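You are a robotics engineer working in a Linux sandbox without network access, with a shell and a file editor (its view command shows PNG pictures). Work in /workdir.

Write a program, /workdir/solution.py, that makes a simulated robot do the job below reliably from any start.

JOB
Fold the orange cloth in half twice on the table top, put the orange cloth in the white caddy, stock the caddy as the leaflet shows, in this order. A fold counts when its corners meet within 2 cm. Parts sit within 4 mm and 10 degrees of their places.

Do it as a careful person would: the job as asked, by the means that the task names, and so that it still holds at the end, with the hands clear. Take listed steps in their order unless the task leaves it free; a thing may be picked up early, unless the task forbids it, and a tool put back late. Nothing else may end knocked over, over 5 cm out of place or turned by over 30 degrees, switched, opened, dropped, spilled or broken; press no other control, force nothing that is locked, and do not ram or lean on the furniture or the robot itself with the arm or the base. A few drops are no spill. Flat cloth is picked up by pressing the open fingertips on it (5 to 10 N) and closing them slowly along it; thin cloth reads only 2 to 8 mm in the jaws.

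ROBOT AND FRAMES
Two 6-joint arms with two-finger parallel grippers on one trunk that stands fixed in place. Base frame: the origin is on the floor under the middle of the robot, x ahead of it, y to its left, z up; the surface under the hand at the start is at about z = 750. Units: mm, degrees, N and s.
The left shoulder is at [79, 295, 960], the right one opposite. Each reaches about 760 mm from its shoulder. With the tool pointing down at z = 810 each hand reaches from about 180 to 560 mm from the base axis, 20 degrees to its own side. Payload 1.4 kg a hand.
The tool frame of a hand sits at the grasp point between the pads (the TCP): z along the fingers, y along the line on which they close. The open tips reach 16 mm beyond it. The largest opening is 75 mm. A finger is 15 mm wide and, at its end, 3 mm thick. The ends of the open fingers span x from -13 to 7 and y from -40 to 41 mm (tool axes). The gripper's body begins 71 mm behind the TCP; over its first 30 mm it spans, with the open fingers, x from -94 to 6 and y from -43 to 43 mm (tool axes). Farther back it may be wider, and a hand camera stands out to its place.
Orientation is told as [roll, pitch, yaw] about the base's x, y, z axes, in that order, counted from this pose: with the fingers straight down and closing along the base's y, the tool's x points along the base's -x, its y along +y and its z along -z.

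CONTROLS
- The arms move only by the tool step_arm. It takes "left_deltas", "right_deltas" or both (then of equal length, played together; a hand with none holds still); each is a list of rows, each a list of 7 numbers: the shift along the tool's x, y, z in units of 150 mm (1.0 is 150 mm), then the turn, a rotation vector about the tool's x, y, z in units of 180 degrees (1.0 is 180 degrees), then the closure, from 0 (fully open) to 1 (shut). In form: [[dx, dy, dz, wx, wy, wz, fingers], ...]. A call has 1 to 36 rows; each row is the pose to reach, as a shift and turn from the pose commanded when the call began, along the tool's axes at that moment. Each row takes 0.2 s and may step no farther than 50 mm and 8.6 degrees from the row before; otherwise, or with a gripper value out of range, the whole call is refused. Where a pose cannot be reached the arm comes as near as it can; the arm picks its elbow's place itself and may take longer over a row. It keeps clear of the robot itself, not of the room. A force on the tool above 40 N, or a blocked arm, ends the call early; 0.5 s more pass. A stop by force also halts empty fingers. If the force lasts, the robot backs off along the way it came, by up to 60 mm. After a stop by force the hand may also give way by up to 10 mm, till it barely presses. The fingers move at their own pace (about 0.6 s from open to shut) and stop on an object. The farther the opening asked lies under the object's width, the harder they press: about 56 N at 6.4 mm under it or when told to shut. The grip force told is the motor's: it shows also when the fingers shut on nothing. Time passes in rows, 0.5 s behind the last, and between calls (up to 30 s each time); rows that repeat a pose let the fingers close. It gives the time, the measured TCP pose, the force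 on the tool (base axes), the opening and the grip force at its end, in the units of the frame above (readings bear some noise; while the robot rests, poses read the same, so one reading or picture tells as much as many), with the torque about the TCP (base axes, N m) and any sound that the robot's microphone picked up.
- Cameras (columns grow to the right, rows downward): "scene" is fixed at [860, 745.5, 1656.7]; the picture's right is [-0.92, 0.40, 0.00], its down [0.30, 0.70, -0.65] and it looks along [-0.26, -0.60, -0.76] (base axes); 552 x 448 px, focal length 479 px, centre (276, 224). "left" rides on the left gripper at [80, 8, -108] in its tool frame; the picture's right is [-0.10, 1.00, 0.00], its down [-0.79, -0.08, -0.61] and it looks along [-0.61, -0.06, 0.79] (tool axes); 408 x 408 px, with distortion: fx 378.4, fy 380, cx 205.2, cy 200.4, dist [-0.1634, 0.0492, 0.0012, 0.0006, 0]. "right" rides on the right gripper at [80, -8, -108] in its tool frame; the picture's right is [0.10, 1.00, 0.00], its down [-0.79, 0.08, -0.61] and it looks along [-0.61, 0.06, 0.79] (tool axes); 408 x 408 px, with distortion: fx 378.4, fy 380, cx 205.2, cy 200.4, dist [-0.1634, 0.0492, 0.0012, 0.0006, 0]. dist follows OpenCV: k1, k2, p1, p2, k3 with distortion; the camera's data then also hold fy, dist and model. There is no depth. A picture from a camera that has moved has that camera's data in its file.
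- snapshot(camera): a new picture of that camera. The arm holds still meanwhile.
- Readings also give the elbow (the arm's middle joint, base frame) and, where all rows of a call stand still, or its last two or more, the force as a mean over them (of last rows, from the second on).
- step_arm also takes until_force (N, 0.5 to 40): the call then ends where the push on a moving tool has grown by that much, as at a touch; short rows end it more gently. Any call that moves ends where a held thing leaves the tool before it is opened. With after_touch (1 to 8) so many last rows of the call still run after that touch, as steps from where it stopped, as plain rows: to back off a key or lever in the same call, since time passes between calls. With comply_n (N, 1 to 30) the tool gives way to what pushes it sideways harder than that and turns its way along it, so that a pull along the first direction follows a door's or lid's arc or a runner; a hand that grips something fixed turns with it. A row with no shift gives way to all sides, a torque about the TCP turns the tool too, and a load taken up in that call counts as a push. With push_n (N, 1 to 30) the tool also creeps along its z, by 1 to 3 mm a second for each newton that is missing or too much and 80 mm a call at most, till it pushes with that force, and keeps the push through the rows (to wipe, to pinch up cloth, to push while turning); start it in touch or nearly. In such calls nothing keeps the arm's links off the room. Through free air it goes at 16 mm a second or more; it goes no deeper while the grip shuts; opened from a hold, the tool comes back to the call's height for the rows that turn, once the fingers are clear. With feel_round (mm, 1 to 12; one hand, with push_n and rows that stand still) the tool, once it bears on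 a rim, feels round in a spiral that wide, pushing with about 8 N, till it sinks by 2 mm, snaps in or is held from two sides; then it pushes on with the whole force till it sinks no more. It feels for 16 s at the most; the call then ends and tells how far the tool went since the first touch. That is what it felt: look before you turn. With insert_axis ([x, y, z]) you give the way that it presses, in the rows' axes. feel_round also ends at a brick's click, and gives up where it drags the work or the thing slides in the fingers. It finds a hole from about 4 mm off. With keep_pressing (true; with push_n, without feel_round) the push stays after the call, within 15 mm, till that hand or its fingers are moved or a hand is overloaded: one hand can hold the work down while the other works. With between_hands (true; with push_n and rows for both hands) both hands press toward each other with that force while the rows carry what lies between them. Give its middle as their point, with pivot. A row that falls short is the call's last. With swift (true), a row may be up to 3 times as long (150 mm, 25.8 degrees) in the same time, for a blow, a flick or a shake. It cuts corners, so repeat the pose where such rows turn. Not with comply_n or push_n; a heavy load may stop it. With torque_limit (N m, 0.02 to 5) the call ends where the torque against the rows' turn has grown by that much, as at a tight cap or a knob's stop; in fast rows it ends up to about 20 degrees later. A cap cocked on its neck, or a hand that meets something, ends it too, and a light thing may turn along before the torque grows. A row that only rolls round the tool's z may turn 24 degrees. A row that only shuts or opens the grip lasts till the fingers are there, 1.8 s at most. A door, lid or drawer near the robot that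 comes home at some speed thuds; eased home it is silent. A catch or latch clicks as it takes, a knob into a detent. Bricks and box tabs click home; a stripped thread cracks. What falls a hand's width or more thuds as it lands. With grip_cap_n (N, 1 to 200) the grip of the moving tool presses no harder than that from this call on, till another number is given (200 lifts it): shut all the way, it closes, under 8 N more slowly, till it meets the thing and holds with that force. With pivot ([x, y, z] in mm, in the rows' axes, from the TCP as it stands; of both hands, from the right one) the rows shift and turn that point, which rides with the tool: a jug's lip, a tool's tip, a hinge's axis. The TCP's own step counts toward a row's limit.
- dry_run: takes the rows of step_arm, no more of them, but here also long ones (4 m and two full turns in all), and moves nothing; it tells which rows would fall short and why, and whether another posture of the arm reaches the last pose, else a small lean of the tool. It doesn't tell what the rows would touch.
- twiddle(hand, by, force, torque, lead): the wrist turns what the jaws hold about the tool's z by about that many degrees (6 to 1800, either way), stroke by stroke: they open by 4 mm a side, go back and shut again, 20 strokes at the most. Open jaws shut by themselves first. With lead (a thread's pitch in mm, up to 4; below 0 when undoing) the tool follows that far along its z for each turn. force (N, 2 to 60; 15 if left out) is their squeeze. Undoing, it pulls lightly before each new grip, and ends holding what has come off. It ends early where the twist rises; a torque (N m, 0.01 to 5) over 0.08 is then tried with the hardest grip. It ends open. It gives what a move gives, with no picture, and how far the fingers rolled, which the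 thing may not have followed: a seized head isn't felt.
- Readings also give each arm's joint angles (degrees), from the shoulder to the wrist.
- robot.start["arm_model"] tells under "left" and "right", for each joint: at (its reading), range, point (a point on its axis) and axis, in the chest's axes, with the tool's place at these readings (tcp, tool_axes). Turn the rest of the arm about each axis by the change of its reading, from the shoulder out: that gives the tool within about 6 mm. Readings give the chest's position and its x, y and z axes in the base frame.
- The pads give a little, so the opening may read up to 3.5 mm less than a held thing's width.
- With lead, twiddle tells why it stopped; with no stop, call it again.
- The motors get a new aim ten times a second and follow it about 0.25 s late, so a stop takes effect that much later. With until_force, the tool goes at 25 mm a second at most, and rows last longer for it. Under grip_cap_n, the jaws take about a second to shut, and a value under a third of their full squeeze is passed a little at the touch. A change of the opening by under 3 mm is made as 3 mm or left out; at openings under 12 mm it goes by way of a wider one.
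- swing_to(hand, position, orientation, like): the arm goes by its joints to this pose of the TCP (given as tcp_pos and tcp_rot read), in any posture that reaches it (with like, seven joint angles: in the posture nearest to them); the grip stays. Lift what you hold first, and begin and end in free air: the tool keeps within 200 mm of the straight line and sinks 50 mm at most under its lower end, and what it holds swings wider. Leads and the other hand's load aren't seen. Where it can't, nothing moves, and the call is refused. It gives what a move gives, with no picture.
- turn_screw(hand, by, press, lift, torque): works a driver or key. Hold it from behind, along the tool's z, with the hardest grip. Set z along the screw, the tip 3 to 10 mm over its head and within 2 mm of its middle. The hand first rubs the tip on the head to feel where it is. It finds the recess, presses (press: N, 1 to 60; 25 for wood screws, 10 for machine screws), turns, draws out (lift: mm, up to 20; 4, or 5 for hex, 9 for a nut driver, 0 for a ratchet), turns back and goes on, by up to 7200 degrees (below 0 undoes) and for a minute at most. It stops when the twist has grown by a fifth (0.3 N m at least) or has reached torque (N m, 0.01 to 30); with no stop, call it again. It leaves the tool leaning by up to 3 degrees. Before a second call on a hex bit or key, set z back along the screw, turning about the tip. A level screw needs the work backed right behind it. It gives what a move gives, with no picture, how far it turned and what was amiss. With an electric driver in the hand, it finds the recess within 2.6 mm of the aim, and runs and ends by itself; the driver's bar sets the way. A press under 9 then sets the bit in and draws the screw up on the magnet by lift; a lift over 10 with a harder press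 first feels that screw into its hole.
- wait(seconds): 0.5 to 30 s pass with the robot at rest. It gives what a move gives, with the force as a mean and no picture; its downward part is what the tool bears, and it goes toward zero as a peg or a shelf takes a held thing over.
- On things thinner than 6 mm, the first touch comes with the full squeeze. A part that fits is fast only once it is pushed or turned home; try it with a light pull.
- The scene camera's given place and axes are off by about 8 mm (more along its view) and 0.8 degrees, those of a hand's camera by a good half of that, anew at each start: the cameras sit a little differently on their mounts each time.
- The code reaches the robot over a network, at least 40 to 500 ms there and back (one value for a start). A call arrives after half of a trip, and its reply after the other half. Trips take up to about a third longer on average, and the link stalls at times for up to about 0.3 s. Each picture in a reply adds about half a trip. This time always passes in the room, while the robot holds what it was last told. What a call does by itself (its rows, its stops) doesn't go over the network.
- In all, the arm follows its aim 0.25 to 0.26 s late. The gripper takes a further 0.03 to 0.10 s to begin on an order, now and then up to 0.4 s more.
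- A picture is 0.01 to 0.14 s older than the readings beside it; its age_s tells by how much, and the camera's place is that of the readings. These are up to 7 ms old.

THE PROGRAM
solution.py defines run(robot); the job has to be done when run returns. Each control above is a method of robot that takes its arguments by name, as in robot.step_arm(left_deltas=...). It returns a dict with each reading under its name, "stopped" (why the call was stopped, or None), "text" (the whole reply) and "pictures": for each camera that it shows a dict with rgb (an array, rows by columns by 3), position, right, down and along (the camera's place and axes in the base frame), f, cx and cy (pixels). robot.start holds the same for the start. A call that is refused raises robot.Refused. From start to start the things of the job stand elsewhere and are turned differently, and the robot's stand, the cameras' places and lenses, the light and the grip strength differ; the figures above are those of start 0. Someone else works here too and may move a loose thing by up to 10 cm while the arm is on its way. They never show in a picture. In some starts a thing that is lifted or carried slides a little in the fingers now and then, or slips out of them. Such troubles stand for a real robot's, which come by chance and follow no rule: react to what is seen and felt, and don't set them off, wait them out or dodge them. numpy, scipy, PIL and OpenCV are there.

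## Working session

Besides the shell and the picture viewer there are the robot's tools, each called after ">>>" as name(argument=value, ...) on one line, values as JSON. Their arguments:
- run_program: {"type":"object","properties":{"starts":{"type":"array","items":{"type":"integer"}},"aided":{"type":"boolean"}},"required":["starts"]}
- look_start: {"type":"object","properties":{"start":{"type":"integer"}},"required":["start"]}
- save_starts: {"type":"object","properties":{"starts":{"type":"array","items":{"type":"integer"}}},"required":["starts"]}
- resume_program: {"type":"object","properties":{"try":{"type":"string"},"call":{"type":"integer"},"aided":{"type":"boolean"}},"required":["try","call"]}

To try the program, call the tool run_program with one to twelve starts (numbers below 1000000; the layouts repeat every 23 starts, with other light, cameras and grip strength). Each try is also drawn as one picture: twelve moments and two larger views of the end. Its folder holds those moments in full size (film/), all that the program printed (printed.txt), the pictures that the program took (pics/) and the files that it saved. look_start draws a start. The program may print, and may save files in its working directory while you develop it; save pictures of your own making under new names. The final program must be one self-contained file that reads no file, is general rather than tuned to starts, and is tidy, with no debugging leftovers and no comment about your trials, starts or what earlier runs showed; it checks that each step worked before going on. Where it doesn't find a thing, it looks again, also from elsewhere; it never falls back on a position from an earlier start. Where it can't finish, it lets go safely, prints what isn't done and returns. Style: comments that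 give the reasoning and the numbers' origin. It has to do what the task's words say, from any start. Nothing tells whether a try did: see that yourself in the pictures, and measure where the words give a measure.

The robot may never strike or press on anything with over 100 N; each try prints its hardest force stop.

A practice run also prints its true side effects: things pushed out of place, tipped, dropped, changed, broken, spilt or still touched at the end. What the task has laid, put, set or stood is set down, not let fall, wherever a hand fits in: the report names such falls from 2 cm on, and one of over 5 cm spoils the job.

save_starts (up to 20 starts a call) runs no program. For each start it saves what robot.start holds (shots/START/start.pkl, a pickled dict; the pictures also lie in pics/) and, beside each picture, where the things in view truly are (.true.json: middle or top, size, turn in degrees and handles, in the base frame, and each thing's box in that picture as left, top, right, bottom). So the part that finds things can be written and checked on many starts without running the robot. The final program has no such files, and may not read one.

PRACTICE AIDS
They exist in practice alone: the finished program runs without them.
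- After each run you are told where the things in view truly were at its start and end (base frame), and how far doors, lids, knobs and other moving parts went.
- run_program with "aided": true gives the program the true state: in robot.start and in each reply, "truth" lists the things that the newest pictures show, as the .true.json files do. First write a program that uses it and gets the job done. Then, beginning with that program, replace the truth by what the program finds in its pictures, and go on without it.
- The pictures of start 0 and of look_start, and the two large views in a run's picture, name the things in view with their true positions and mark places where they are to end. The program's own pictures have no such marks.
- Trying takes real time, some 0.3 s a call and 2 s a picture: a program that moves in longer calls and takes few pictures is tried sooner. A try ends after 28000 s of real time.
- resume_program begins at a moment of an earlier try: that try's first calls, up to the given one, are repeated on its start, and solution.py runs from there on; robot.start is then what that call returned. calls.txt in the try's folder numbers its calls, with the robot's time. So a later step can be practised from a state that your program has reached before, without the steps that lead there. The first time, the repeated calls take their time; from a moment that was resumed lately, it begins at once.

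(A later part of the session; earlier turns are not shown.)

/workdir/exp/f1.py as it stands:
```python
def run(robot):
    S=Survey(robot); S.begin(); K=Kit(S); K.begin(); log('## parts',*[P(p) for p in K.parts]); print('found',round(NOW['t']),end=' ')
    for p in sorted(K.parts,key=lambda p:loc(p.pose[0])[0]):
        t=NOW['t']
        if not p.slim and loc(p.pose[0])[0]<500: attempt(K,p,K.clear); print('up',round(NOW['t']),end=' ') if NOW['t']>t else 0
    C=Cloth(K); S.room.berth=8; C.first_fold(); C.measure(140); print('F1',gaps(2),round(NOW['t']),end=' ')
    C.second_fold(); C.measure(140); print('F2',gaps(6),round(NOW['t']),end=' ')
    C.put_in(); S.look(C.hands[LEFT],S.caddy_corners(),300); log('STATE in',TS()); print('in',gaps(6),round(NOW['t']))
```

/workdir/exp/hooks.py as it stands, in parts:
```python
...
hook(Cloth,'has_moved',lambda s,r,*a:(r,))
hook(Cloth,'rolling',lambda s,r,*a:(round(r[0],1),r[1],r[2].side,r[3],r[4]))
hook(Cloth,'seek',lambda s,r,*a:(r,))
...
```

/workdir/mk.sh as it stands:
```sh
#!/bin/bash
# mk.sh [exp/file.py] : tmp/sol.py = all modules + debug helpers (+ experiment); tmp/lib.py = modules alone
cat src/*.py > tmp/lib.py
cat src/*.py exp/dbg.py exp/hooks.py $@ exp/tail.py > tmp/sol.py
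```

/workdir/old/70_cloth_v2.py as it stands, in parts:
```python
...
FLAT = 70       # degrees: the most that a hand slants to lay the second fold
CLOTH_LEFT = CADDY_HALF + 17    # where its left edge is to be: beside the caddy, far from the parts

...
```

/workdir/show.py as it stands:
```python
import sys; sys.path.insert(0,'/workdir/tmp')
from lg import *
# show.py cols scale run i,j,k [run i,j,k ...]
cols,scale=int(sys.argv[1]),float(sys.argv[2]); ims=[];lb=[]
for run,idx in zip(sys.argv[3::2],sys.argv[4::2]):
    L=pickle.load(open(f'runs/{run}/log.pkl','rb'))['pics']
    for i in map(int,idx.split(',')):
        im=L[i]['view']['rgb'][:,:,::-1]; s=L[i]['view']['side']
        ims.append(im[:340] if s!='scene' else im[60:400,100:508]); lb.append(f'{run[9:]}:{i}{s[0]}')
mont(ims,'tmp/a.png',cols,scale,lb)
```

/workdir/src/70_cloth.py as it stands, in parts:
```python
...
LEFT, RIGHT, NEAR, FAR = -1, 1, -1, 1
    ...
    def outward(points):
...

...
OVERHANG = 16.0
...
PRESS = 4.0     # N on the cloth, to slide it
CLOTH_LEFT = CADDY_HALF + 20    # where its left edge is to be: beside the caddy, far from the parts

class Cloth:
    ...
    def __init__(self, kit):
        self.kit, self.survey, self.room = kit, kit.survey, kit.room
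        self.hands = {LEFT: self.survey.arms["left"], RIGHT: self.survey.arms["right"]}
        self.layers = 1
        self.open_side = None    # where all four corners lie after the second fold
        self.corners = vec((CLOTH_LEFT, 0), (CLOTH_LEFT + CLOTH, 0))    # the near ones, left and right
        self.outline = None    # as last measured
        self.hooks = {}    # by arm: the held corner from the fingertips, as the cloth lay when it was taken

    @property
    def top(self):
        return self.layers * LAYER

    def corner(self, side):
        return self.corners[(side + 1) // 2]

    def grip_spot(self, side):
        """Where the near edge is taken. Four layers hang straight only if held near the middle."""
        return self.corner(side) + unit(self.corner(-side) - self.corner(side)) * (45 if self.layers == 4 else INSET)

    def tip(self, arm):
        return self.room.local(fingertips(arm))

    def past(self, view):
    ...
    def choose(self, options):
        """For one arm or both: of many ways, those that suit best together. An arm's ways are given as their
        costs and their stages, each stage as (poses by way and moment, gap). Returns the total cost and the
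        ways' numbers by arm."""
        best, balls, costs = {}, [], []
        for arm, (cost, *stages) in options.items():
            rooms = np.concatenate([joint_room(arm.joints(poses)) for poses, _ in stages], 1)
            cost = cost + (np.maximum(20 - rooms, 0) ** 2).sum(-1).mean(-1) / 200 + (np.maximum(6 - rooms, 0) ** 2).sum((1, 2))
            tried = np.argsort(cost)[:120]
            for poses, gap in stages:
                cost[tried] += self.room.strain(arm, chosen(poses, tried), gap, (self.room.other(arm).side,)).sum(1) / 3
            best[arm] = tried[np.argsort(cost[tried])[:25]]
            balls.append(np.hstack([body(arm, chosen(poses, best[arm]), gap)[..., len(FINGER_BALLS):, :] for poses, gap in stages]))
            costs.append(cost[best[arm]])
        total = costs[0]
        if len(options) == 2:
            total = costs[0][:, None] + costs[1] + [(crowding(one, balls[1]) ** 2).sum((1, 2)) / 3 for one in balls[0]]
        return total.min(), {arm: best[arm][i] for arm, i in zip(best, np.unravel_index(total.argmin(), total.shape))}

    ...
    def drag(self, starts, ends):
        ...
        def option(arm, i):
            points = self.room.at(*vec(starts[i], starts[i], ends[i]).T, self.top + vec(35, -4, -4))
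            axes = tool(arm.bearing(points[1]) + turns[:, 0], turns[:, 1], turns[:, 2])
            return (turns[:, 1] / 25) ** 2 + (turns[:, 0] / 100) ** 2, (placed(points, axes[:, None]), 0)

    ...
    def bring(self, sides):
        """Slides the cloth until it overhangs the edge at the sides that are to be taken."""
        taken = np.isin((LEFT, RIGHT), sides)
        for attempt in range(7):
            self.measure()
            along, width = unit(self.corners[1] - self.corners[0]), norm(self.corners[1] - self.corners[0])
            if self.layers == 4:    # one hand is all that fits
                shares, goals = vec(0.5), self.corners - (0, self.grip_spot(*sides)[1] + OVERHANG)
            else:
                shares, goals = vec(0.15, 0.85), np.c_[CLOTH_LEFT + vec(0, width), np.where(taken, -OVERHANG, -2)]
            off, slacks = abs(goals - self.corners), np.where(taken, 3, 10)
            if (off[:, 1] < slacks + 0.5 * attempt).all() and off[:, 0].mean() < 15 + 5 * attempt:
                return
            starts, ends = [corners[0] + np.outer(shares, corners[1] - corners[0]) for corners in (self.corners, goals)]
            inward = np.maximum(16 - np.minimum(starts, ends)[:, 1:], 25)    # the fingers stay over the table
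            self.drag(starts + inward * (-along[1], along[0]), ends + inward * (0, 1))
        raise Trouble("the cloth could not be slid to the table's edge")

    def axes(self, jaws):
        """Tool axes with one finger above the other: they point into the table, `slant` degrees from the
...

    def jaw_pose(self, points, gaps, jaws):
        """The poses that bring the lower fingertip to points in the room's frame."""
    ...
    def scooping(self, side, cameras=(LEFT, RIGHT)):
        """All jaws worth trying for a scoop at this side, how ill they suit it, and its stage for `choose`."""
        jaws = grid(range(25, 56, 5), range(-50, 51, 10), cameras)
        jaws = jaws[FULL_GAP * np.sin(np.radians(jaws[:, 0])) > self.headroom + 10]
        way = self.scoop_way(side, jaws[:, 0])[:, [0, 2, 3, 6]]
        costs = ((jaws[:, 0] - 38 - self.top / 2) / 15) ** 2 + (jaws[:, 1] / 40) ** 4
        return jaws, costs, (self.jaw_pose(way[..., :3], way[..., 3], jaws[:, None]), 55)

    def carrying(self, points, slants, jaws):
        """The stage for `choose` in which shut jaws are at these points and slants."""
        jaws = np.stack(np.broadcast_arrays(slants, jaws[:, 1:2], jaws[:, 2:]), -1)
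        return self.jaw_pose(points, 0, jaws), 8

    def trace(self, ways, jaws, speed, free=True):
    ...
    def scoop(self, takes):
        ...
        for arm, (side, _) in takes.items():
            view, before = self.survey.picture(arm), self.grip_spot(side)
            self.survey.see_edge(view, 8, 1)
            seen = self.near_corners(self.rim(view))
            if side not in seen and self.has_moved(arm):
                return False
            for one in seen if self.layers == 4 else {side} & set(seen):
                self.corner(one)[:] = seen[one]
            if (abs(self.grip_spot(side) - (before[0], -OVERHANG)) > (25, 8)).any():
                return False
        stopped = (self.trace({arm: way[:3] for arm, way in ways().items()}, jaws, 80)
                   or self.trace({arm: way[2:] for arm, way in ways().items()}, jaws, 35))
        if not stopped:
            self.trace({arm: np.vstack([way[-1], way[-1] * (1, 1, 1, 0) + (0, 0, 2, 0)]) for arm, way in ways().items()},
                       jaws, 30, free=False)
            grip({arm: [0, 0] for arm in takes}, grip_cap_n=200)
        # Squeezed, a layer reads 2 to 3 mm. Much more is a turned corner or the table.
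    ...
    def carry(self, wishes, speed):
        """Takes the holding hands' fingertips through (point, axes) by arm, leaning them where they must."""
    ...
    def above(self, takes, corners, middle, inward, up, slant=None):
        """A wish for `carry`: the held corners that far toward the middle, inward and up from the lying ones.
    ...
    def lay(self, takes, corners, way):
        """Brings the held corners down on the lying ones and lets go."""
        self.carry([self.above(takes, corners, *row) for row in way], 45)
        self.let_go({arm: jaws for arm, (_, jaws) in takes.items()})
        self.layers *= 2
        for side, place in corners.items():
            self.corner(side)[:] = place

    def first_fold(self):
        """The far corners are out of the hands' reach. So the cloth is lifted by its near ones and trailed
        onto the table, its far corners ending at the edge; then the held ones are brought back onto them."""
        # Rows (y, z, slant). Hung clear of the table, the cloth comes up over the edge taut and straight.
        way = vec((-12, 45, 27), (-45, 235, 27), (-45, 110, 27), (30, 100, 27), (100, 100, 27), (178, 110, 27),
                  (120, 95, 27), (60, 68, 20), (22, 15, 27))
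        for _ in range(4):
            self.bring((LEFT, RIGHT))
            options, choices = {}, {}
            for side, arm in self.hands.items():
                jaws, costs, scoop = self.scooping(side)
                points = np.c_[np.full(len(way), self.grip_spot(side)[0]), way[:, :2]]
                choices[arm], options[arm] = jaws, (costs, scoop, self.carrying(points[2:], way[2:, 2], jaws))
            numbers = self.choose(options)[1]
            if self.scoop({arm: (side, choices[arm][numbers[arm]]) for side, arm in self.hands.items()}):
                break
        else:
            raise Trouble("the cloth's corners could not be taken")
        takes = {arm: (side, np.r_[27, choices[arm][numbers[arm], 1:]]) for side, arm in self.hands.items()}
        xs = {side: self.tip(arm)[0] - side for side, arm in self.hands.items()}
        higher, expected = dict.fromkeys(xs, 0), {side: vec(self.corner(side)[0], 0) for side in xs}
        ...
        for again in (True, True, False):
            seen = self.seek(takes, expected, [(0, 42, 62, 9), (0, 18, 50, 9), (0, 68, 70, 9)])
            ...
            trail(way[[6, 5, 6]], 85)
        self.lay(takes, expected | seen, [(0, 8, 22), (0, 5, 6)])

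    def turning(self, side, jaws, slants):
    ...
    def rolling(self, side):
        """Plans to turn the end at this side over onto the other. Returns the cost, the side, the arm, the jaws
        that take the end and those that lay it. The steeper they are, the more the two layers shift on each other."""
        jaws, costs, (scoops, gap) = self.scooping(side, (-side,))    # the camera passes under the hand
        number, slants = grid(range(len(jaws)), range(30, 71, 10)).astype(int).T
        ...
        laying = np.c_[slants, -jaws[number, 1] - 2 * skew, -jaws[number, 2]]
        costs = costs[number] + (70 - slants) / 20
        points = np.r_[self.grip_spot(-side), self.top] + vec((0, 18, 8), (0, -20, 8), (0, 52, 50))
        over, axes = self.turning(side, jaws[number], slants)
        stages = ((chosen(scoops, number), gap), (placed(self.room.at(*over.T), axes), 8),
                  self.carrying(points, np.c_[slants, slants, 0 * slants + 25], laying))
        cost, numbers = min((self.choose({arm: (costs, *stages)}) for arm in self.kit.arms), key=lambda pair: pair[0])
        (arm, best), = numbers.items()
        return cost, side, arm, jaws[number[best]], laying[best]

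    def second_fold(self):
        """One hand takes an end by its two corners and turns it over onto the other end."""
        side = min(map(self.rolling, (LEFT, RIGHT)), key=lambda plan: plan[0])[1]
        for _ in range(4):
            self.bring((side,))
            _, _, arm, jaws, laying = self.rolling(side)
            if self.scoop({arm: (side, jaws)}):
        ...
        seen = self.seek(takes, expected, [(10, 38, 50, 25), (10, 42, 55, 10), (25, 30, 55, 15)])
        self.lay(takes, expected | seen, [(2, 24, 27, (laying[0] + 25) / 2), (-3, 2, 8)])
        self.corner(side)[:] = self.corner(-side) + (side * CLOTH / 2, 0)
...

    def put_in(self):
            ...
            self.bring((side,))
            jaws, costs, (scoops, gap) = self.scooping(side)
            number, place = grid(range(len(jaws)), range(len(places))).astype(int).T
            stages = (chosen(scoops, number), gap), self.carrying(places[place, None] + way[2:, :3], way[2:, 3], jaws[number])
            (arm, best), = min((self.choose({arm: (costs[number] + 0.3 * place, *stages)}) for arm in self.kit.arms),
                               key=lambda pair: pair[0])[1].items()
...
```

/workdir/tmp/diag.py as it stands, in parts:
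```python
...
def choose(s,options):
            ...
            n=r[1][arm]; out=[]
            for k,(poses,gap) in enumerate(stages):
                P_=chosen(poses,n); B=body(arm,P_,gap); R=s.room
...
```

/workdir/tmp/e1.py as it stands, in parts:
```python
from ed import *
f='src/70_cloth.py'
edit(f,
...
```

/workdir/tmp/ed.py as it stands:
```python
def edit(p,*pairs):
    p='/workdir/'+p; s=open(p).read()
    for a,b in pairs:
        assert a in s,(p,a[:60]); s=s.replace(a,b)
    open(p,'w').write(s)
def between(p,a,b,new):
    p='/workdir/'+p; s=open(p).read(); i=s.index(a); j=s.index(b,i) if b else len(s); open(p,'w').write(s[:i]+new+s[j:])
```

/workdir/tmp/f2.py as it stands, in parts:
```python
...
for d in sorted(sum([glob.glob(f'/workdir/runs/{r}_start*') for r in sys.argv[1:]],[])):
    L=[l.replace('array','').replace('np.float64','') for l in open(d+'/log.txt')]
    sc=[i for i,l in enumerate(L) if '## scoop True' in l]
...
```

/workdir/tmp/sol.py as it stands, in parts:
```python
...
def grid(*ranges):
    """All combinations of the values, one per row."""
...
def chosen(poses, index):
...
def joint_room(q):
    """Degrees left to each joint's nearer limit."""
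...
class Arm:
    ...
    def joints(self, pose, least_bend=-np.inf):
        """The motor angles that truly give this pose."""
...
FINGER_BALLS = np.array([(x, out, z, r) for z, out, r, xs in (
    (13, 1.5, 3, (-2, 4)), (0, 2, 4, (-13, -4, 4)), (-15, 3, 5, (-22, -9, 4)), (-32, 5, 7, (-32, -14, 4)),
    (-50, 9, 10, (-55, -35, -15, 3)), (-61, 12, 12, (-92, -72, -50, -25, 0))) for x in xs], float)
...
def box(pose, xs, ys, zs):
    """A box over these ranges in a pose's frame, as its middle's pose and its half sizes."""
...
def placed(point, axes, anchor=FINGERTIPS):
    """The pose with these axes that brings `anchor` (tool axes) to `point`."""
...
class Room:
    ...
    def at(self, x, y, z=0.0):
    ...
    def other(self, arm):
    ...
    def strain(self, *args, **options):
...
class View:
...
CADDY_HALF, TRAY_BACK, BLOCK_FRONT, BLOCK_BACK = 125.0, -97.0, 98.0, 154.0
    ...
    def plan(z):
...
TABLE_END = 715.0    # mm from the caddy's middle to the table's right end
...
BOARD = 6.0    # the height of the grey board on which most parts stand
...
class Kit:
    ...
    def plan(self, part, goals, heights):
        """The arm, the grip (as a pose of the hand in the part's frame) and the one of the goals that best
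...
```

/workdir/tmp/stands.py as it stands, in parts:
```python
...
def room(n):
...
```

```bash
cd /workdir; awk '$1>185 && $1<207' runs/038_start2436/log.txt | sed 's/array//g; s/np.float64//g; s/  */ /g' | cut -c1-230; python show.py 4 1.0 038_start2436 27,28,29,30
```

```text
 186.2 c89 go r 30 [1083. -44.3 240.5] e [-1.3 0.1 6.2] [-0.9 -0.4 0.3] F [ 0.8 -0.9 1.1] gap 0.0 
 186.2 c89 vantage True 0.05s
 186.2 c89 route (9, (0.0)) 0.00s
 189.4 c90 go l 13 [323.9 -60.2 241.1] e [-0.3 0.7 1.7] [-0.1 -0.2 0.5] F [ 0. 0.2 -1.6] gap 75.0 
 189.4 c91 PIC 28 left measure
 189.4 c91 see_edge True 0.02s
 189.4 c91 corner (-1,) [139.5 -4.3]
 189.4 c91 corner (1,) [384.7 -15. ]
 189.4 c91 ## measure [139.5 -4.3 384.7 -15. ] T 139,-8,9 380,-20,9 385,-6,6 141,-2,3 0.1s
 189.4 c91 ## choose 78.3 0.2s
 189.4 c91 ## choose 195636.3 0.2s
 189.4 c91 ## rolling 78.3 1 left [ 30. -40. -1.] [50. 45. 1.] 0.3s
 189.4 c91 route (10, (0.0)) 0.00s
 193.7 c92 go l 16 [362.2 -2.3 77. ] e [-2.5 0.6 -1.6] [-0.5 0.5 0.6] F [-0.2 0. 0.7] gap 75.0 
 193.7 c93 PIC 29 left scoop
 193.7 c93 see_edge True 0.02s
 193.7 c93 corner (-1,) None
 193.7 c93 corner (1,) [386. -16.5]
 195.8 c94 go l 7 [367.6 2.2 -0.7] e [ 1.6 -3.5 -1.8] [-0.7 -0.2 0.1] F [-1.6 2.2 1.6] gap 75.0 
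 198.3 c95 go l 9 [362.4 11.1 14.4] e [-1.4 1.6 0.9] [0.3 0.9 0.3] F [-0.6 0.2 -0.4] gap 35.6 
 199.5 c96 go l 3 [364. -0.7 9.8] e [ 1.2 -0. 2.7] [-0. -0.4 -0.1] F [ 1.4 -0.4 2.2] gap 17.1 
 205.3 c97 grip [('l', 0, 7.4)] {'grip_cap_n': 200} 
 205.3 c97 ## scoop True [('l', 1, ([ 30., -40., -1.]), 7.4, ([364.1, 2. , 12.1]), ([ 21.9, -17.4]))]
 205.3 c98 PIC 30 left scoop
 205.3 c98 STATE scooped 30 T 135,-4,9 377,-11,23 378,-8,22 138,2,3
 205.3 c98 contrive {'l': (([302., 9., 87.]), ([11., 3., 3.]), 0.0)}
 205.3 c98 contrive {'l': (([263., 21., 99.]), ([-0., 9., 0.]), 0.0)}
 205.3 c98 contrive {'l': (([224., 33., 99.]), ([-14., 5., -1.]), 0.0)}
```

View /workdir/tmp/a.png

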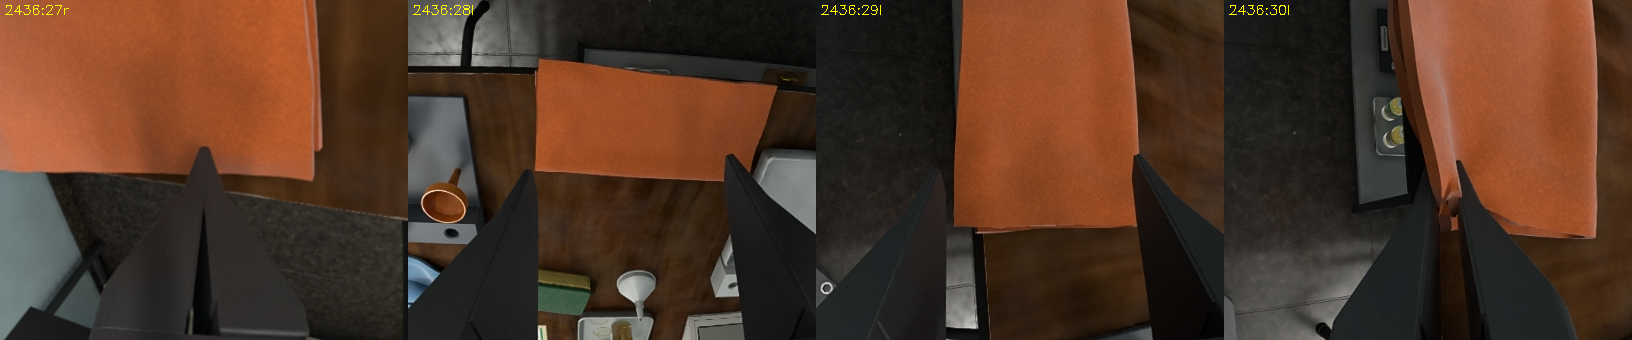

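```bash
cd /workdir/tmp; cat > e.py <<'EOF'
from ed import *
f='src/70_cloth.py'
edit(f,
 ('CLOTH_LEFT = CADDY_HALF + 20 ','CLOTH_LEFT = CADDY_HALF + 17 '),
 ('''        self.hooks = {}    # by arm: the held corner from the fingertips, as the cloth lay when it was taken
''','''        self.hooks = {}    # by arm: the held corner from the fingertips, as the cloth lay when it was taken
        self.turned_side = None    # the end that the second fold turns over
'''),
 ('''    def corner(self, side):
''','''    @property
    def overhang(self):
        """Of two layers the upper one lies a little farther in, and must overhang too."""
        return OVERHANG + 3 * (self.layers == 2)

    def corner(self, side):
'''),
 ('np.where(taken, -OVERHANG, -2)]','np.where(taken, -self.overhang, -4)]'),
 ('off, slacks = abs(goals - self.corners), np.where(taken, 3, 10)','off, slacks = abs(goals - self.corners), np.where(taken, 3.5, 10)'),
 ('off[:, 0].mean() < 15 + 5 * attempt','off[:, 0].mean() < 10 + 5 * attempt'),
 ('(before[0], -OVERHANG)) > (25, 8)','(before[0], -self.overhang)) > (25, 8)'),
 ('''        """For one arm or both: of many ways, those that suit best together. An arm's ways are given as their
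        costs and their stages, each stage as (poses by way and moment, gap). Returns the total cost and the
        ways' numbers by arm."""''','''        """For one arm or both: of many ways, those that suit best together. An arm's ways are given as their
        costs and their stages, each stage as (poses by way and moment, gap, weight). Returns the total cost
        and the ways' numbers by arm."""'''),
 ('''            rooms = np.concatenate([joint_room(arm.joints(poses)) for poses, _ in stages], 1)
            cost = cost + (np.maximum(20 - rooms, 0) ** 2).sum(-1).mean(-1) / 200 + (np.maximum(6 - rooms, 0) ** 2).sum((1, 2))
            tried = np.argsort(cost)[:120]
            for poses, gap in stages:
                cost[tried] += self.room.strain(arm, chosen(poses, tried), gap, (self.room.other(arm).side,)).sum(1) / 3
''','''            for poses, _, weight in stages:
                rooms = joint_room(arm.joints(poses))
                cost = cost + weight * (np.maximum(20 - rooms, 0) ** 2 / 500 + np.maximum(6 - rooms, 0) ** 2).sum((1, 2))
            tried = np.argsort(cost)[:250]
            for poses, gap, weight in stages:
                cost[tried] += weight * self.room.strain(arm, chosen(poses, tried), gap, (self.room.other(arm).side,)).sum(1) / 3
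'''),
 ('[..., len(FINGER_BALLS):, :] for poses, gap in stages]))','[..., len(FINGER_BALLS):, :] for poses, gap, _ in stages]))'),
 ('(placed(points, axes[:, None]), 0)','(placed(points, axes[:, None]), 0, 1)'),
 ('''and its stage for `choose`."""
        jaws = grid(range(25''','''and its stages for `choose`."""
        jaws = grid(range(25'''),
 ('''        return jaws, costs, (self.jaw_pose(way[..., :3], way[..., 3], jaws[:, None]), 55)
''','''        return jaws, costs, [(self.jaw_pose(way[..., :3], way[..., 3], jaws[:, None]), 55, 1),
                             (self.jaw_pose(way[:, -1:, :3], 4, jaws[:, None]), 4, 1)]
'''),
 ('''        """The stage for `choose` in which shut jaws are at these points and slants."""''',
  '''        """The stage for `choose` in which shut jaws are at these points and slants. It weighs little, for
        `carry` can lean them."""'''),
 ('        return self.jaw_pose(points, 0, jaws), 8\n','        return self.jaw_pose(points, 0, jaws), 8, 0.2\n'),
 ('(costs, scoop, self.carrying(points[2:], way[2:, 2], jaws))','(costs, *scoop, self.carrying(points[2:], way[2:, 2], jaws))'),
 ('''        self.lay(takes, expected | seen, [(0, 8, 22), (0, 5, 6)])
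''','''        # Let go, the upper layer falls some 9 mm outward. Turning an end over will shift its two layers by 13 mm
        # inward and by 8 mm along; about half of that is laid in now the other way.
        aims = {side: corner + (4 * self.turned_side, 6 * (side == self.turned_side)) for side, corner in (expected | seen).items()}
        self.lay(takes, aims, [(0, 12, 22), (0, 9, 6)])
'''),
 ('''        for _ in range(4):
            self.bring((LEFT, RIGHT))
''','''        self.turned_side = min((LEFT, RIGHT), key=lambda side: self.rolling(side)[0])
        for _ in range(4):
            self.bring((LEFT, RIGHT))
'''),
 ('''Returns the cost, the side, the arm, the jaws
        that take the end and those that lay it. The steeper they are, the more the two layers shift on each other."""
        jaws, costs, (scoops, gap) = self.scooping''','''Returns the cost, the arm, the jaws that take
        the end and those that lay it. The steeper these are, the less flat the end comes to lie."""
        jaws, costs, scoop = self.scooping'''),
 ('costs = costs[number] + (70 - slants) / 20','costs = costs[number] + ((70 - slants) / 20) ** 2'),
 ('''        stages = ((chosen(scoops, number), gap), (placed(self.room.at(*over.T), axes), 8),
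                  self.carrying(points, np.c_[slants, slants, 0 * slants + 25], laying))
''','''        stages = (*[(chosen(poses, number), *rest) for poses, *rest in scoop], (placed(self.room.at(*over.T), axes), 8, 0.2),
                  self.carrying(points, np.c_[slants, slants, 0 * slants + 25], laying))
'''),
 ('return cost, side, arm, jaws[number[best]], laying[best]','return cost, arm, jaws[number[best]], laying[best]'),
 ('        side = min(map(self.rolling, (LEFT, RIGHT)), key=lambda plan: plan[0])[1]\n','        side = self.turned_side\n'),
 ('_, _, arm, jaws, laying = self.rolling(side)','_, arm, jaws, laying = self.rolling(side)'),
 ('[(2, 24, 27, (laying[0] + 25) / 2), (-3, 2, 8)])','[(4, 22, 27, (laying[0] + 25) / 2), (2, -2 - max(45 - laying[0], 0) / 3, 8)])'),
 ('''        self.carry([self.above(takes, corners, *row) for row in way], 45)
''','''        self.carry([self.above(takes, corners, *row) for row in way], 45)
        self.carry([self.above(takes, corners, *way[-1])], 45)    # the soft arm may have stayed short
'''),
 ('''            jaws, costs, (scoops, gap) = self.scooping(side)
''','''            jaws, costs, scoop = self.scooping(side)
'''),
 ('''            stages = (chosen(scoops, number), gap), self.carrying(places[place, None] + way[2:, :3], way[2:, 3], jaws[number])
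''','''            stages = (*[(chosen(poses, number), *rest) for poses, *rest in scoop],
                      self.carrying(places[place, None] + way[2:, :3], way[2:, 3], jaws[number]))
'''),
)
edit('exp/hooks.py',("(round(r[0],1),r[1],r[2].side,r[3],r[4]))","(round(r[0],1),a[0],r[1].side,r[2],r[3]))"))
edit('tmp/diag.py',("k,(poses,gap) in","k,(poses,gap,_) in"))
edit('exp/f1.py',("S.room.berth=8;","S.room.berth=8; S.room.boxes['board']=[box(S.room.frame,(420,TABLE_END),(5,260),(0,BOARD))];"))
EOF
python e.py; cd ..; ./mk.sh tmp/diag.py exp/f1.py; for k in 0 1 2 3 7 12 17 18 20 21; do python fake.py $k; grep -E "diag|## rolling|contrive" tmp/fk/log.txt | grep -vE "diag right [0-9]{4}" | sed 's/array//g; s/  */ /g'| cut -c1-390; done
```

```text
found 13 up 38 s 3.0 3.0 F1 [242, 246] 142 s 6.0 F2 [242, 246, 248, 216, 338, 334] 208 s 12.0 in [242, 246, 248, 216, 338, 334] 250
0 time 251 cpu 5.9
 37.6 c22 ## rolling 2.4 -1 left [40. 10. 1.] [ 40. -10. -1.] 0.7s
 37.6 c22 ## rolling 0.3 1 left [ 35. -10. -1.] [70. 10. 1.] 0.6s
 86.8 c44 contrive {'r': (([366., -38., 197.]), ([-7., -0., 2.]), 0.0)}
 86.8 c44 contrive {'r': (([366., -45., 235.]), ([-13., -4., 2.]), 0.0)}
 86.8 c44 contrive {'r': (([366., -45., 193.]), ([-10., -0., 1.]), 0.0)}
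 165.9 c95 ## rolling 0.5 1 left [ 35. -10. -1.] [70. 17. 1.] 0.7s
 236.4 c134 contrive {'l': (([-16., 195., 138.]), ([ 5., -0., -0.]), 0.0)}
found 14 up 36 s 3.0 3.0 F1 [243, 246] 134 s 6.0 F2 [243, 246, 249, 216, 339, 335] 196 s 12.0 in [243, 246, 249, 216, 339, 335] 240
1 time 240 cpu 5.5
 36.2 c22 ## rolling 2.4 -1 left [45. 10. 1.] [ 40. -10. -1.] 0.6s
 36.2 c22 ## rolling 0.2 1 left [ 35. -10. -1.] [70. 10. 1.] 0.7s
 105.7 c65 contrive {'l': (([164., 178., 180.]), ([ 5., -0., -0.]), 0.0)}
 154.7 c95 ## rolling 0.1 1 left [ 40. -10. -1.] [70. 17. 1.] 0.7s
found 13 s 3.0 3.0 F1 [242, 246] 114 s 6.0 F2 [242, 246, 248, 216, 338, 334] 176 s 12.0 in [242, 246, 248, 216, 338, 334] 222
2 time 222 cpu 5.3
 12.6 c6 ## rolling 2.4 -1 left [40. 10. 1.] [ 40. -10. -1.] 0.7s
 12.6 c6 diag left 16.6 0.0 [(0, 'jr', [98.0, 84.0, 10.0, 31.0, 80.0, 25.0], {'beam': (6, ((1), (51)), 67), 'funnel': (-3, ((2), (32)), 67)}), (1, 'jr', [99.0, 91.0, 11.0, 37.0, 80.0, 25.0], {}), (2, 'jr', [114.0, 76.0, 12.0, 20.0, 22.0, 31.0], {}), (3, 'jr', [115.0, 61.0, 50.0, 41.0, 20.0, 78.0], {})]
 12.6 c6 ## rolling 16.6 1 left [ 40. -10. -1.] [70. 10. 1.] 0.6s
 58.8 c28 contrive {'r': (([366., -38., 197.]), ([-8., -0., 1.]), 0.0)}
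 58.8 c28 contrive {'r': (([366., -45., 235.]), ([-10., -4., 7.]), 0.0)}
 58.8 c28 contrive {'r': (([366., -45., 193.]), ([-8., -0., 3.]), 0.0)}
 136.5 c79 ## rolling 3.2 -1 left [45. 10. 1.] [ 40. -17. -1.] 0.6s
 164.1 c93 contrive {'l': (([367., 31., 39.]), ([-18., -2., 4.]), 0.0)}
 207.2 c118 contrive {'l': (([ 16., 195., 138.]), ([ 6., -2., -1.]), 0.0)}
 211.9 c119 contrive {'l': (([ 16., 195., 96.]), ([ 5., -0., -1.]), 0.0)}
found 12 s 3.0 3.0 F1 [242, 246] 111 s 6.0 F2 [242, 246, 249, 216, 338, 334] 175 s 12.0 in [242, 246, 249, 216, 338, 334] 215
3 time 215 cpu 6.4
 12.2 c6 ## rolling 2.3 -1 left [40. 10. 1.] [ 40. -10. -1.] 0.7s
 12.2 c6 ## rolling 0.2 1 left [ 35. -10. -1.] [70. 10. 1.] 0.6s
 59.5 c29 contrive {'r': (([365., 139., 105.]), ([-15., 1., -3.]), 0.0)}
 59.5 c29 contrive {'r': (([365., 149., 102.]), ([-14., 1., -2.]), 0.0)}
 59.5 c29 contrive {'r': (([365., 120., 95.]), ([-24., 3., -7.]), 0.0)}
 64.4 c30 contrive {'r': (([365., 86., 81.]), ([7., 0., 1.]), 0.0)}
 69.4 c36 contrive {'r': (([367., 54., 65.]), ([7., 1., 1.]), 0.0)}
 71.9 c39 contrive {'r': (([365., 120., 95.]), ([7., 0., 1.]), 0.0)}
 71.9 c39 contrive {'r': (([365., 120., 95.]), ([7., 0., 1.]), 0.0)}
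 75.8 c40 contrive {'r': (([366., 54., 68.]), ([5., 1., 1.]), 0.0)}
 80.8 c46 contrive {'r': (([367., 55., 65.]), ([6., 1., 1.]), 0.0)}
 83.3 c49 contrive {'r': (([365., 120., 95.]), ([7., 0., 1.]), 0.0)}
 83.3 c49 contrive {'r': (([365., 120., 95.]), ([7., 0., 1.]), 0.0)}
 87.8 c50 contrive {'r': (([366., 54., 68.]), ([5., 1., 1.]), 0.0)}
 92.8 c56 contrive {'r': (([367., 55., 65.]), ([6., 1., 1.]), 0.0)}
 95.3 c59 contrive {'r': (([367., 57., 56.]), ([8., 1., 2.]), 0.0)}
 133.1 c79 ## rolling 0.1 1 left [ 40. -10. -1.] [70. 17. 1.] 0.7s
 201.4 c118 contrive {'l': (([-16., 195., 138.]), ([ 5., -0., -0.]), 0.0)}
found 12 s 3.0 3.0 F1 [242, 245] 118 s 6.0 F2 [242, 245, 248, 215, 338, 334] 191 s 12.0 in [242, 245, 248, 215, 338, 334] 232
7 time 232 cpu 5.9
 12.2 c6 ## rolling 2.3 -1 left [40. 10. 1.] [ 40. -10. -1.] 0.7s
 12.2 c6 ## rolling 0.5 1 left [ 35. -10. -1.] [70. 10. 1.] 0.6s
 58.6 c28 contrive {'r': (([368., -38., 197.]), ([-5., -0., 0.]), 0.0)}
 58.6 c28 contrive {'r': (([367., -45., 235.]), ([-9., -3., 1.]), 0.0)}
 58.6 c28 contrive {'r': (([367., -45., 193.]), ([-6., -0., 0.]), 0.0)}
 67.2 c30 contrive {'r': (([368., 87., 81.]), ([-9., 1., -2.]), 0.0)}
 67.2 c30 contrive {'r': (([368., 55., 68.]), ([12., 1., 1.]), 0.0)}
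 72.6 c36 contrive {'r': (([368., 56., 68.]), ([12., 1., 2.]), 0.0)}
 72.6 c36 contrive {'r': (([368., 81., 76.]), ([21., 2., 5.]), 0.0)}
 75.3 c39 contrive {'r': (([368., 102., 84.]), ([18., 2., 4.]), 0.0)}
 75.3 c39 contrive {'l': (([165., 120., 95.]), ([-6., 0., -1.]), 0.0), 'r': (([367., 120., 95.]), ([31., 5., 11.]), 0.0)}
 80.0 c40 contrive {'r': (([369., 87., 79.]), ([-8., 1., -3.]), 0.0)}
 80.0 c40 contrive {'r': (([368., 55., 68.]), ([-4., 9., -5.]), 0.0)}
 85.4 c46 contrive {'r': (([368., 56., 68.]), ([11., 1., 2.]), 0.0)}
 85.4 c46 contrive {'r': (([368., 81., 76.]), ([22., 2., 5.]), 0.0)}
 92.4 c50 contrive {'r': (([369., 87., 79.]), ([-9., 1., -3.]), 0.0)}
 92.4 c50 contrive {'r': (([368., 55., 68.]), ([-5., 9., -5.]), 0.0)}
 98.0 c56 contrive {'r': (([368., 56., 68.]), ([11., 1., 2.]), 0.0)}
 98.0 c56 contrive {'r': (([368., 81., 76.]), ([22., 2., 5.]), 0.0)}
 146.3 c79 ## rolling 6.5 1 left [ 40. -10. -1.] [70. 17. 1.] 0.6s
 174.5 c89 contrive {'l': (([164., 49., 67.]), ([13., -1., -3.]), 0.0)}
found 13 s 3.0 3.0 F1 [243, 246] 114 s 6.0 F2 [243, 246, 248, 215, 338, 334] 176 s 12.0 in [243, 246, 248, 215, 338, 334] 222
12 time 222 cpu 5.3
 12.6 c6 ## rolling 5.3 -1 left [40. 10. 1.] [ 40. -10. -1.] 0.7s
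 12.6 c6 diag left 65.7 0.0 [(0, 'jr', [98.0, 84.0, 10.0, 31.0, 80.0, 25.0], {'beam': (6, ((1), (51)), 67), 'funnel': (-12, ((2), (32)), 67)}), (1, 'jr', [99.0, 91.0, 11.0, 37.0, 80.0, 25.0], {}), (2, 'jr', [114.0, 76.0, 12.0, 20.0, 22.0, 31.0], {}), (3, 'jr', [115.0, 61.0, 50.0, 41.0, 20.0, 78.0], {})]
 12.6 c6 ## rolling 65.7 1 left [ 40. -10. -1.] [70. 10. 1.] 0.6s
 58.8 c28 contrive {'r': (([366., -38., 197.]), ([-7., -0., 4.]), 0.0)}
 58.8 c28 contrive {'r': (([366., -45., 235.]), ([-13., -4., 2.]), 0.0)}
 58.8 c28 contrive {'r': (([366., -45., 193.]), ([-10., -0., 1.]), 0.0)}
 97.3 c59 contrive {'r': (([363., 25., 28.]), ([5., 0., 1.]), 0.0)}
 97.3 c59 contrive {'r': (([363., 22., 12.]), ([6., 0., 1.]), 0.0)}
 100.6 c60 contrive {'r': (([363., 22., 12.]), ([6., 0., 1.]), 0.0)}
 137.1 c79 ## rolling 7.5 -1 left [45. 10. 1.] [ 40. -17. -1.] 0.6s
 156.3 c87 contrive {'l': (([361., 47., 62.]), ([11., -2., -2.]), 0.0)}
 164.5 c93 contrive {'l': (([367., 31., 39.]), ([ -4., -13., -8.]), 0.1)}
 207.2 c118 contrive {'l': (([ 16., 195., 138.]), ([ 6., -2., -1.]), 0.0)}
 211.9 c119 contrive {'l': (([ 16., 195., 96.]), ([ 5., -0., -1.]), 0.0)}
found 14 up 36 s 3.0 3.0 F1 [242, 246] 133 s 6.0 F2 [242, 246, 248, 215, 337, 334] 198 s 12.0 in [242, 246, 248, 215, 337, 334] 238
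17 time 238 cpu 5.4
 36.2 c22 diag left 1966.9 0.6 [(0, 'jr', [87.0, 78.0, 16.0, 27.0, 58.0, -8.0], {'beam': (-18, ((1), (52)), 67)}), (1, 'jr', [90.0, 81.0, 19.0, 30.0, 61.0, -5.0], {'beam': (-4, ((0), (60)), 67)}), (2, 'jr', [70.0, 66.0, 28.0, 53.0, 17.0, 7.0], {}), (3, 'jr', [62.0, 22.0, -38.0, -9.0, 28.0, 94.0], {'beam': (-30, ((1), (52)), 67), 'turrets': (3, ((1), (60)), 67)})]
 36.2 c22 ## rolling 4.1 -1 right [40. 10. 1.] [ 30. -10. -1.] 0.7s
 36.2 c22 diag left 318.1 4.2 [(0, 'jr', [69.0, 43.0, 16.0, 28.0, 55.0, 93.0], {}), (1, 'jr', [70.0, 46.0, 22.0, 39.0, 55.0, 95.0], {}), (2, 'jr', [68.0, 67.0, 52.0, 5.0, 8.0, 4.0], {'beam': (-11, ((3), (60)), 67)}), (3, 'jr', [90.0, 94.0, 33.0, 73.0, 65.0, -18.0], {})]
 36.2 c22 ## rolling 3.6 1 right [ 30. -10. -1.] [40. 10. 1.] 0.7s
 153.7 c95 diag left 176.2 1.0 [(0, 'jr', [66.0, 46.0, 28.0, 38.0, 45.0, 93.0], {'beam': (7, ((1), (51)), 67)}), (1, 'jr', [67.0, 47.0, 31.0, 49.0, 45.0, 95.0], {}), (2, 'jr', [66.0, 65.0, 41.0, 2.0, 13.0, 33.0], {'beam': (-11, ((3), (60)), 67)}), (3, 'jr', [84.0, 87.0, 17.0, 41.0, 53.0, -13.0], {'beam': (-5, ((1), (51)), 67)})]
 153.7 c95 ## rolling 3.8 1 right [ 35. -10. -1.] [40. 17. 1.] 0.7s
 178.4 c106 contrive {'r': (([164., 49., 67.]), ([11., 0., 2.]), 0.0)}
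found 13 up 37 s 3.0 3.0 F1 [243, 246] 132 s 6.0 F2 [243, 246, 248, 215, 338, 334] 198 s 12.0 in [243, 246, 248, 215, 338, 334] 242
18 time 242 cpu 5.5
 37.0 c22 diag left 15.2 4.1 [(0, 'jr', [135.0, 74.0, 53.0, 79.0, 48.0, 70.0], {}), (1, 'jr', [137.0, 77.0, 55.0, 81.0, 49.0, 71.0], {}), (2, 'jr', [102.0, 85.0, 17.0, 3.0, 54.0, 62.0], {}), (3, 'jr', [76.0, 90.0, 32.0, 75.0, 69.0, 41.0], {'beam': (-11, ((1), (53)), 67)})]
 37.0 c22 ## rolling 15.2 -1 left [45. 10. 1.] [ 30. -10. -1.] 0.7s
 37.0 c22 ## rolling 2.6 1 left [ 25. -10. -1.] [60. 10. 1.] 0.6s
 76.3 c43 contrive {'r': (([365., -12., 45.]), ([-5., 0., -1.]), 0.0)}
 157.7 c95 diag left 9.1 1.1 [(0, 'jr', [78.0, 87.0, 36.0, 75.0, 70.0, 43.0], {'beam': (4, ((1), (53)), 67)}), (1, 'jr', [78.0, 91.0, 36.0, 76.0, 70.0, 44.0], {'beam': (3, ((0), (53)), 67)}), (2, 'jr', [89.0, 82.0, 15.0, 4.0, 42.0, 47.0], {}), (3, 'jr', [129.0, 70.0, 53.0, 46.0, 30.0, 70.0], {})]
 157.7 c95 ## rolling 9.1 1 left [ 30. -10. -1.] [60. 17. 1.] 0.7s
 169.6 c102 contrive {'l': (([226., 32., 99.]), ([ 6., 1., 13.]), 0.0)}
found 14 up 42 up 64 s 3.0 3.0 F1 [242, 246] 168 s 6.0 F2 [242, 246, 248, 215, 338, 334] 242 s 12.0 in [242, 246, 248, 215, 338, 334] 284
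20 time 284 cpu 7.1
 64.2 c38 diag left 31.3 5.2 [(0, 'jr', [79.0, 62.0, 69.0, 26.0, 43.0, 111.0], {'table': (0, ((2), (41)), 67)}), (1, 'jr', [80.0, 64.0, 70.0, 38.0, 44.0, 113.0], {'table': (3, ((0), (30)), 67)}), (2, 'jr', [83.0, 61.0, 9.0, 64.0, 43.0, 88.0], {'beam': (-15, ((2), (58)), 67)}), (3, 'jr', [87.0, 76.0, 45.0, 48.0, 42.0, 84.0], {'table': (-3, ((0), (31)), 67), 'board': (-12, ((0), (31)), 67)
 64.2 c38 ## rolling 31.3 -1 left [35. 40. 1.] [ 30. -40. -1.] 0.7s
 64.2 c38 diag left 33.1 0.9 [(0, 'jr', [91.0, 81.0, 36.0, 55.0, 47.0, 83.0], {'water bottle': (5, ((2), (59)), 67)}), (1, 'jr', [91.0, 85.0, 36.0, 73.0, 47.0, 87.0], {}), (2, 'jr', [86.0, 56.0, 3.0, 71.0, 22.0, 77.0], {'beam': (-11, ((3), (58)), 67), 'turrets': (-3, ((2), (60)), 67)}), (3, 'jr', [67.0, 61.0, 59.0, 41.0, 17.0, 88.0], {'beam': (-24, ((1), (58)), 67), 'table': (0, ((0), (3
 64.2 c38 ## rolling 33.1 1 left [ 30. -30. -1.] [70. 30. 1.] 0.6s
 138.9 c81 contrive {'r': (([366., 178., 180.]), ([ 5., -0., -0.]), 0.0)}
 150.5 c91 contrive {'r': (([366., 53., 50.]), ([6., 1., 1.]), 0.0)}
 201.9 c111 diag left 40.0 4.1 [(0, 'jr', [81.0, 63.0, 71.0, 25.0, 45.0, 106.0], {'table': (2, ((2), (42)), 67), 'caddy': (5, ((2), (31)), 67)}), (1, 'jr', [81.0, 65.0, 71.0, 37.0, 47.0, 109.0], {'table': (4, ((0), (30)), 67)}), (2, 'jr', [82.0, 55.0, 7.0, 61.0, 47.0, 96.0], {'beam': (-13, ((3), (58)), 67), 'turrets': (6, ((3), (58)), 67)}), (3, 'jr', [84.0, 69.0, 51.0, 38.0, 34.0, 92.0]
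 201.9 c111 ## rolling 40.0 -1 left [30. 40. 1.] [ 40. -47. -1.] 0.7s
 213.0 c118 contrive {'l': (([193., 0., 66.]), ([-5., 0., -1.]), 0.0)}
 213.0 c118 contrive {'l': (([226., 7., 87.]), ([-14., 3., -4.]), 0.0)}
 213.0 c118 contrive {'l': (([265., 19., 99.]), ([ 0., 9., -0.]), 0.0)}
 213.0 c118 contrive {'l': (([303., 32., 99.]), ([10., 3., -2.]), 0.0)}
 222.0 c120 contrive {'l': (([361., 45., 62.]), ([13., -4., -6.]), 0.0)}
 226.2 c122 contrive {'l': (([361., 49., 67.]), ([ 6., -7., -5.]), 0.0)}
 228.2 c124 contrive {'l': (([346., 37., 67.]), ([12., -2., -2.]), 0.0)}
 230.0 c126 contrive {'l': (([367., 29., 39.]), ([34., -3., -6.]), 0.0)}
 230.0 c126 contrive {'l': (([369., 4., 20.]), ([41., -1., -4.]), 0.0)}
 233.1 c127 contrive {'l': (([369., 4., 20.]), ([41., -1., -4.]), 0.0)}
 256.9 c143 diag left 24.5 1.1 [(0, 'jr', [92.0, 89.0, 17.0, 72.0, 45.0, 74.0], {'beam': (-4, ((1), (51)), 67)}), (1, 'jr', [92.0, 91.0, 18.0, 72.0, 45.0, 78.0], {'beam': (-5, ((0), (51)), 67)}), (2, 'jr', [107.0, 80.0, 27.0, 37.0, 84.0, 5.0], {'caddy': (6, ((2), (17)), 67)})]
found 14 up 41 s 3.0 3.0 F1 [242, 245] 153 s 6.0 F2 [242, 245, 248, 216, 338, 334] 229 s 12.0 in [242, 245, 248, 216, 338, 334] 270
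21 time 270 cpu 5.9
 41.1 c23 diag left 28.4 5.2 [(0, 'jr', [79.0, 62.0, 69.0, 26.0, 43.0, 111.0], {'table': (0, ((2), (41)), 67)}), (1, 'jr', [80.0, 64.0, 70.0, 38.0, 44.0, 113.0], {'table': (3, ((0), (30)), 67)}), (2, 'jr', [83.0, 61.0, 9.0, 64.0, 43.0, 88.0], {'beam': (-15, ((2), (58)), 67)}), (3, 'jr', [87.0, 76.0, 45.0, 48.0, 42.0, 84.0], {'table': (-3, ((0), (31)), 67), 'board': (-12, ((0), (31)), 67)
 41.1 c23 ## rolling 28.4 -1 left [35. 40. 1.] [ 30. -40. -1.] 0.7s
 41.1 c23 diag left 26.7 1.5 [(0, 'jr', [94.0, 82.0, 39.0, 53.0, 50.0, 80.0], {}), (1, 'jr', [93.0, 85.0, 38.0, 69.0, 50.0, 84.0], {}), (2, 'jr', [85.0, 58.0, 4.0, 73.0, 21.0, 74.0], {'beam': (-8, ((3), (58)), 67), 'turrets': (4, ((2), (60)), 67)}), (3, 'jr', [67.0, 61.0, 59.0, 41.0, 17.0, 88.0], {'beam': (-24, ((1), (58)), 67), 'table': (0, ((0), (30)), 67)})]
 41.1 c23 ## rolling 26.7 1 left [ 25. -30. -1.] [70. 30. 1.] 0.6s
 123.1 c67 contrive {'r': (([365., 178., 180.]), ([ 5., -0., -0.]), 0.0)}
 186.7 c97 diag left 47.4 1.2 [(0, 'jr', [92.0, 83.0, 36.0, 55.0, 47.0, 82.0], {}), (1, 'jr', [92.0, 85.0, 36.0, 73.0, 47.0, 87.0], {}), (2, 'jr', [84.0, 49.0, 1.0, 74.0, 22.0, 77.0], {'beam': (-22, ((3), (58)), 67), 'turrets': (-14, ((2), (60)), 67)}), (3, 'jr', [68.0, 56.0, 70.0, 25.0, 19.0, 77.0], {'beam': (-6, ((0), (58)), 67), 'table': (-1, ((0), (30)), 67)})]
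 186.7 c97 ## rolling 47.4 1 left [ 30. -30. -1.] [70. 37. 1.] 0.7s
 198.0 c104 contrive {'l': (([336., 0., 66.]), ([6., 0., 1.]), 0.0)}
 198.0 c104 contrive {'l': (([303., 7., 87.]), ([19., 1., 4.]), 0.0)}
 198.0 c104 contrive {'l': (([265., 19., 99.]), ([25., 0., 4.]), 0.0)}
 198.0 c104 contrive {'l': (([226., 32., 99.]), ([25., 0., 4.]), 0.0)}
 198.0 c104 contrive {'l': (([193., 44., 88.]), ([24., 1., 8.]), 0.0)}
 215.7 c111 contrive {'l': (([160., 5., 20.]), ([-25., 3., -6.]), 0.0)}
 219.6 c112 contrive {'l': (([160., 5., 20.]), ([-25., 2., -6.]), 0.0)}
```

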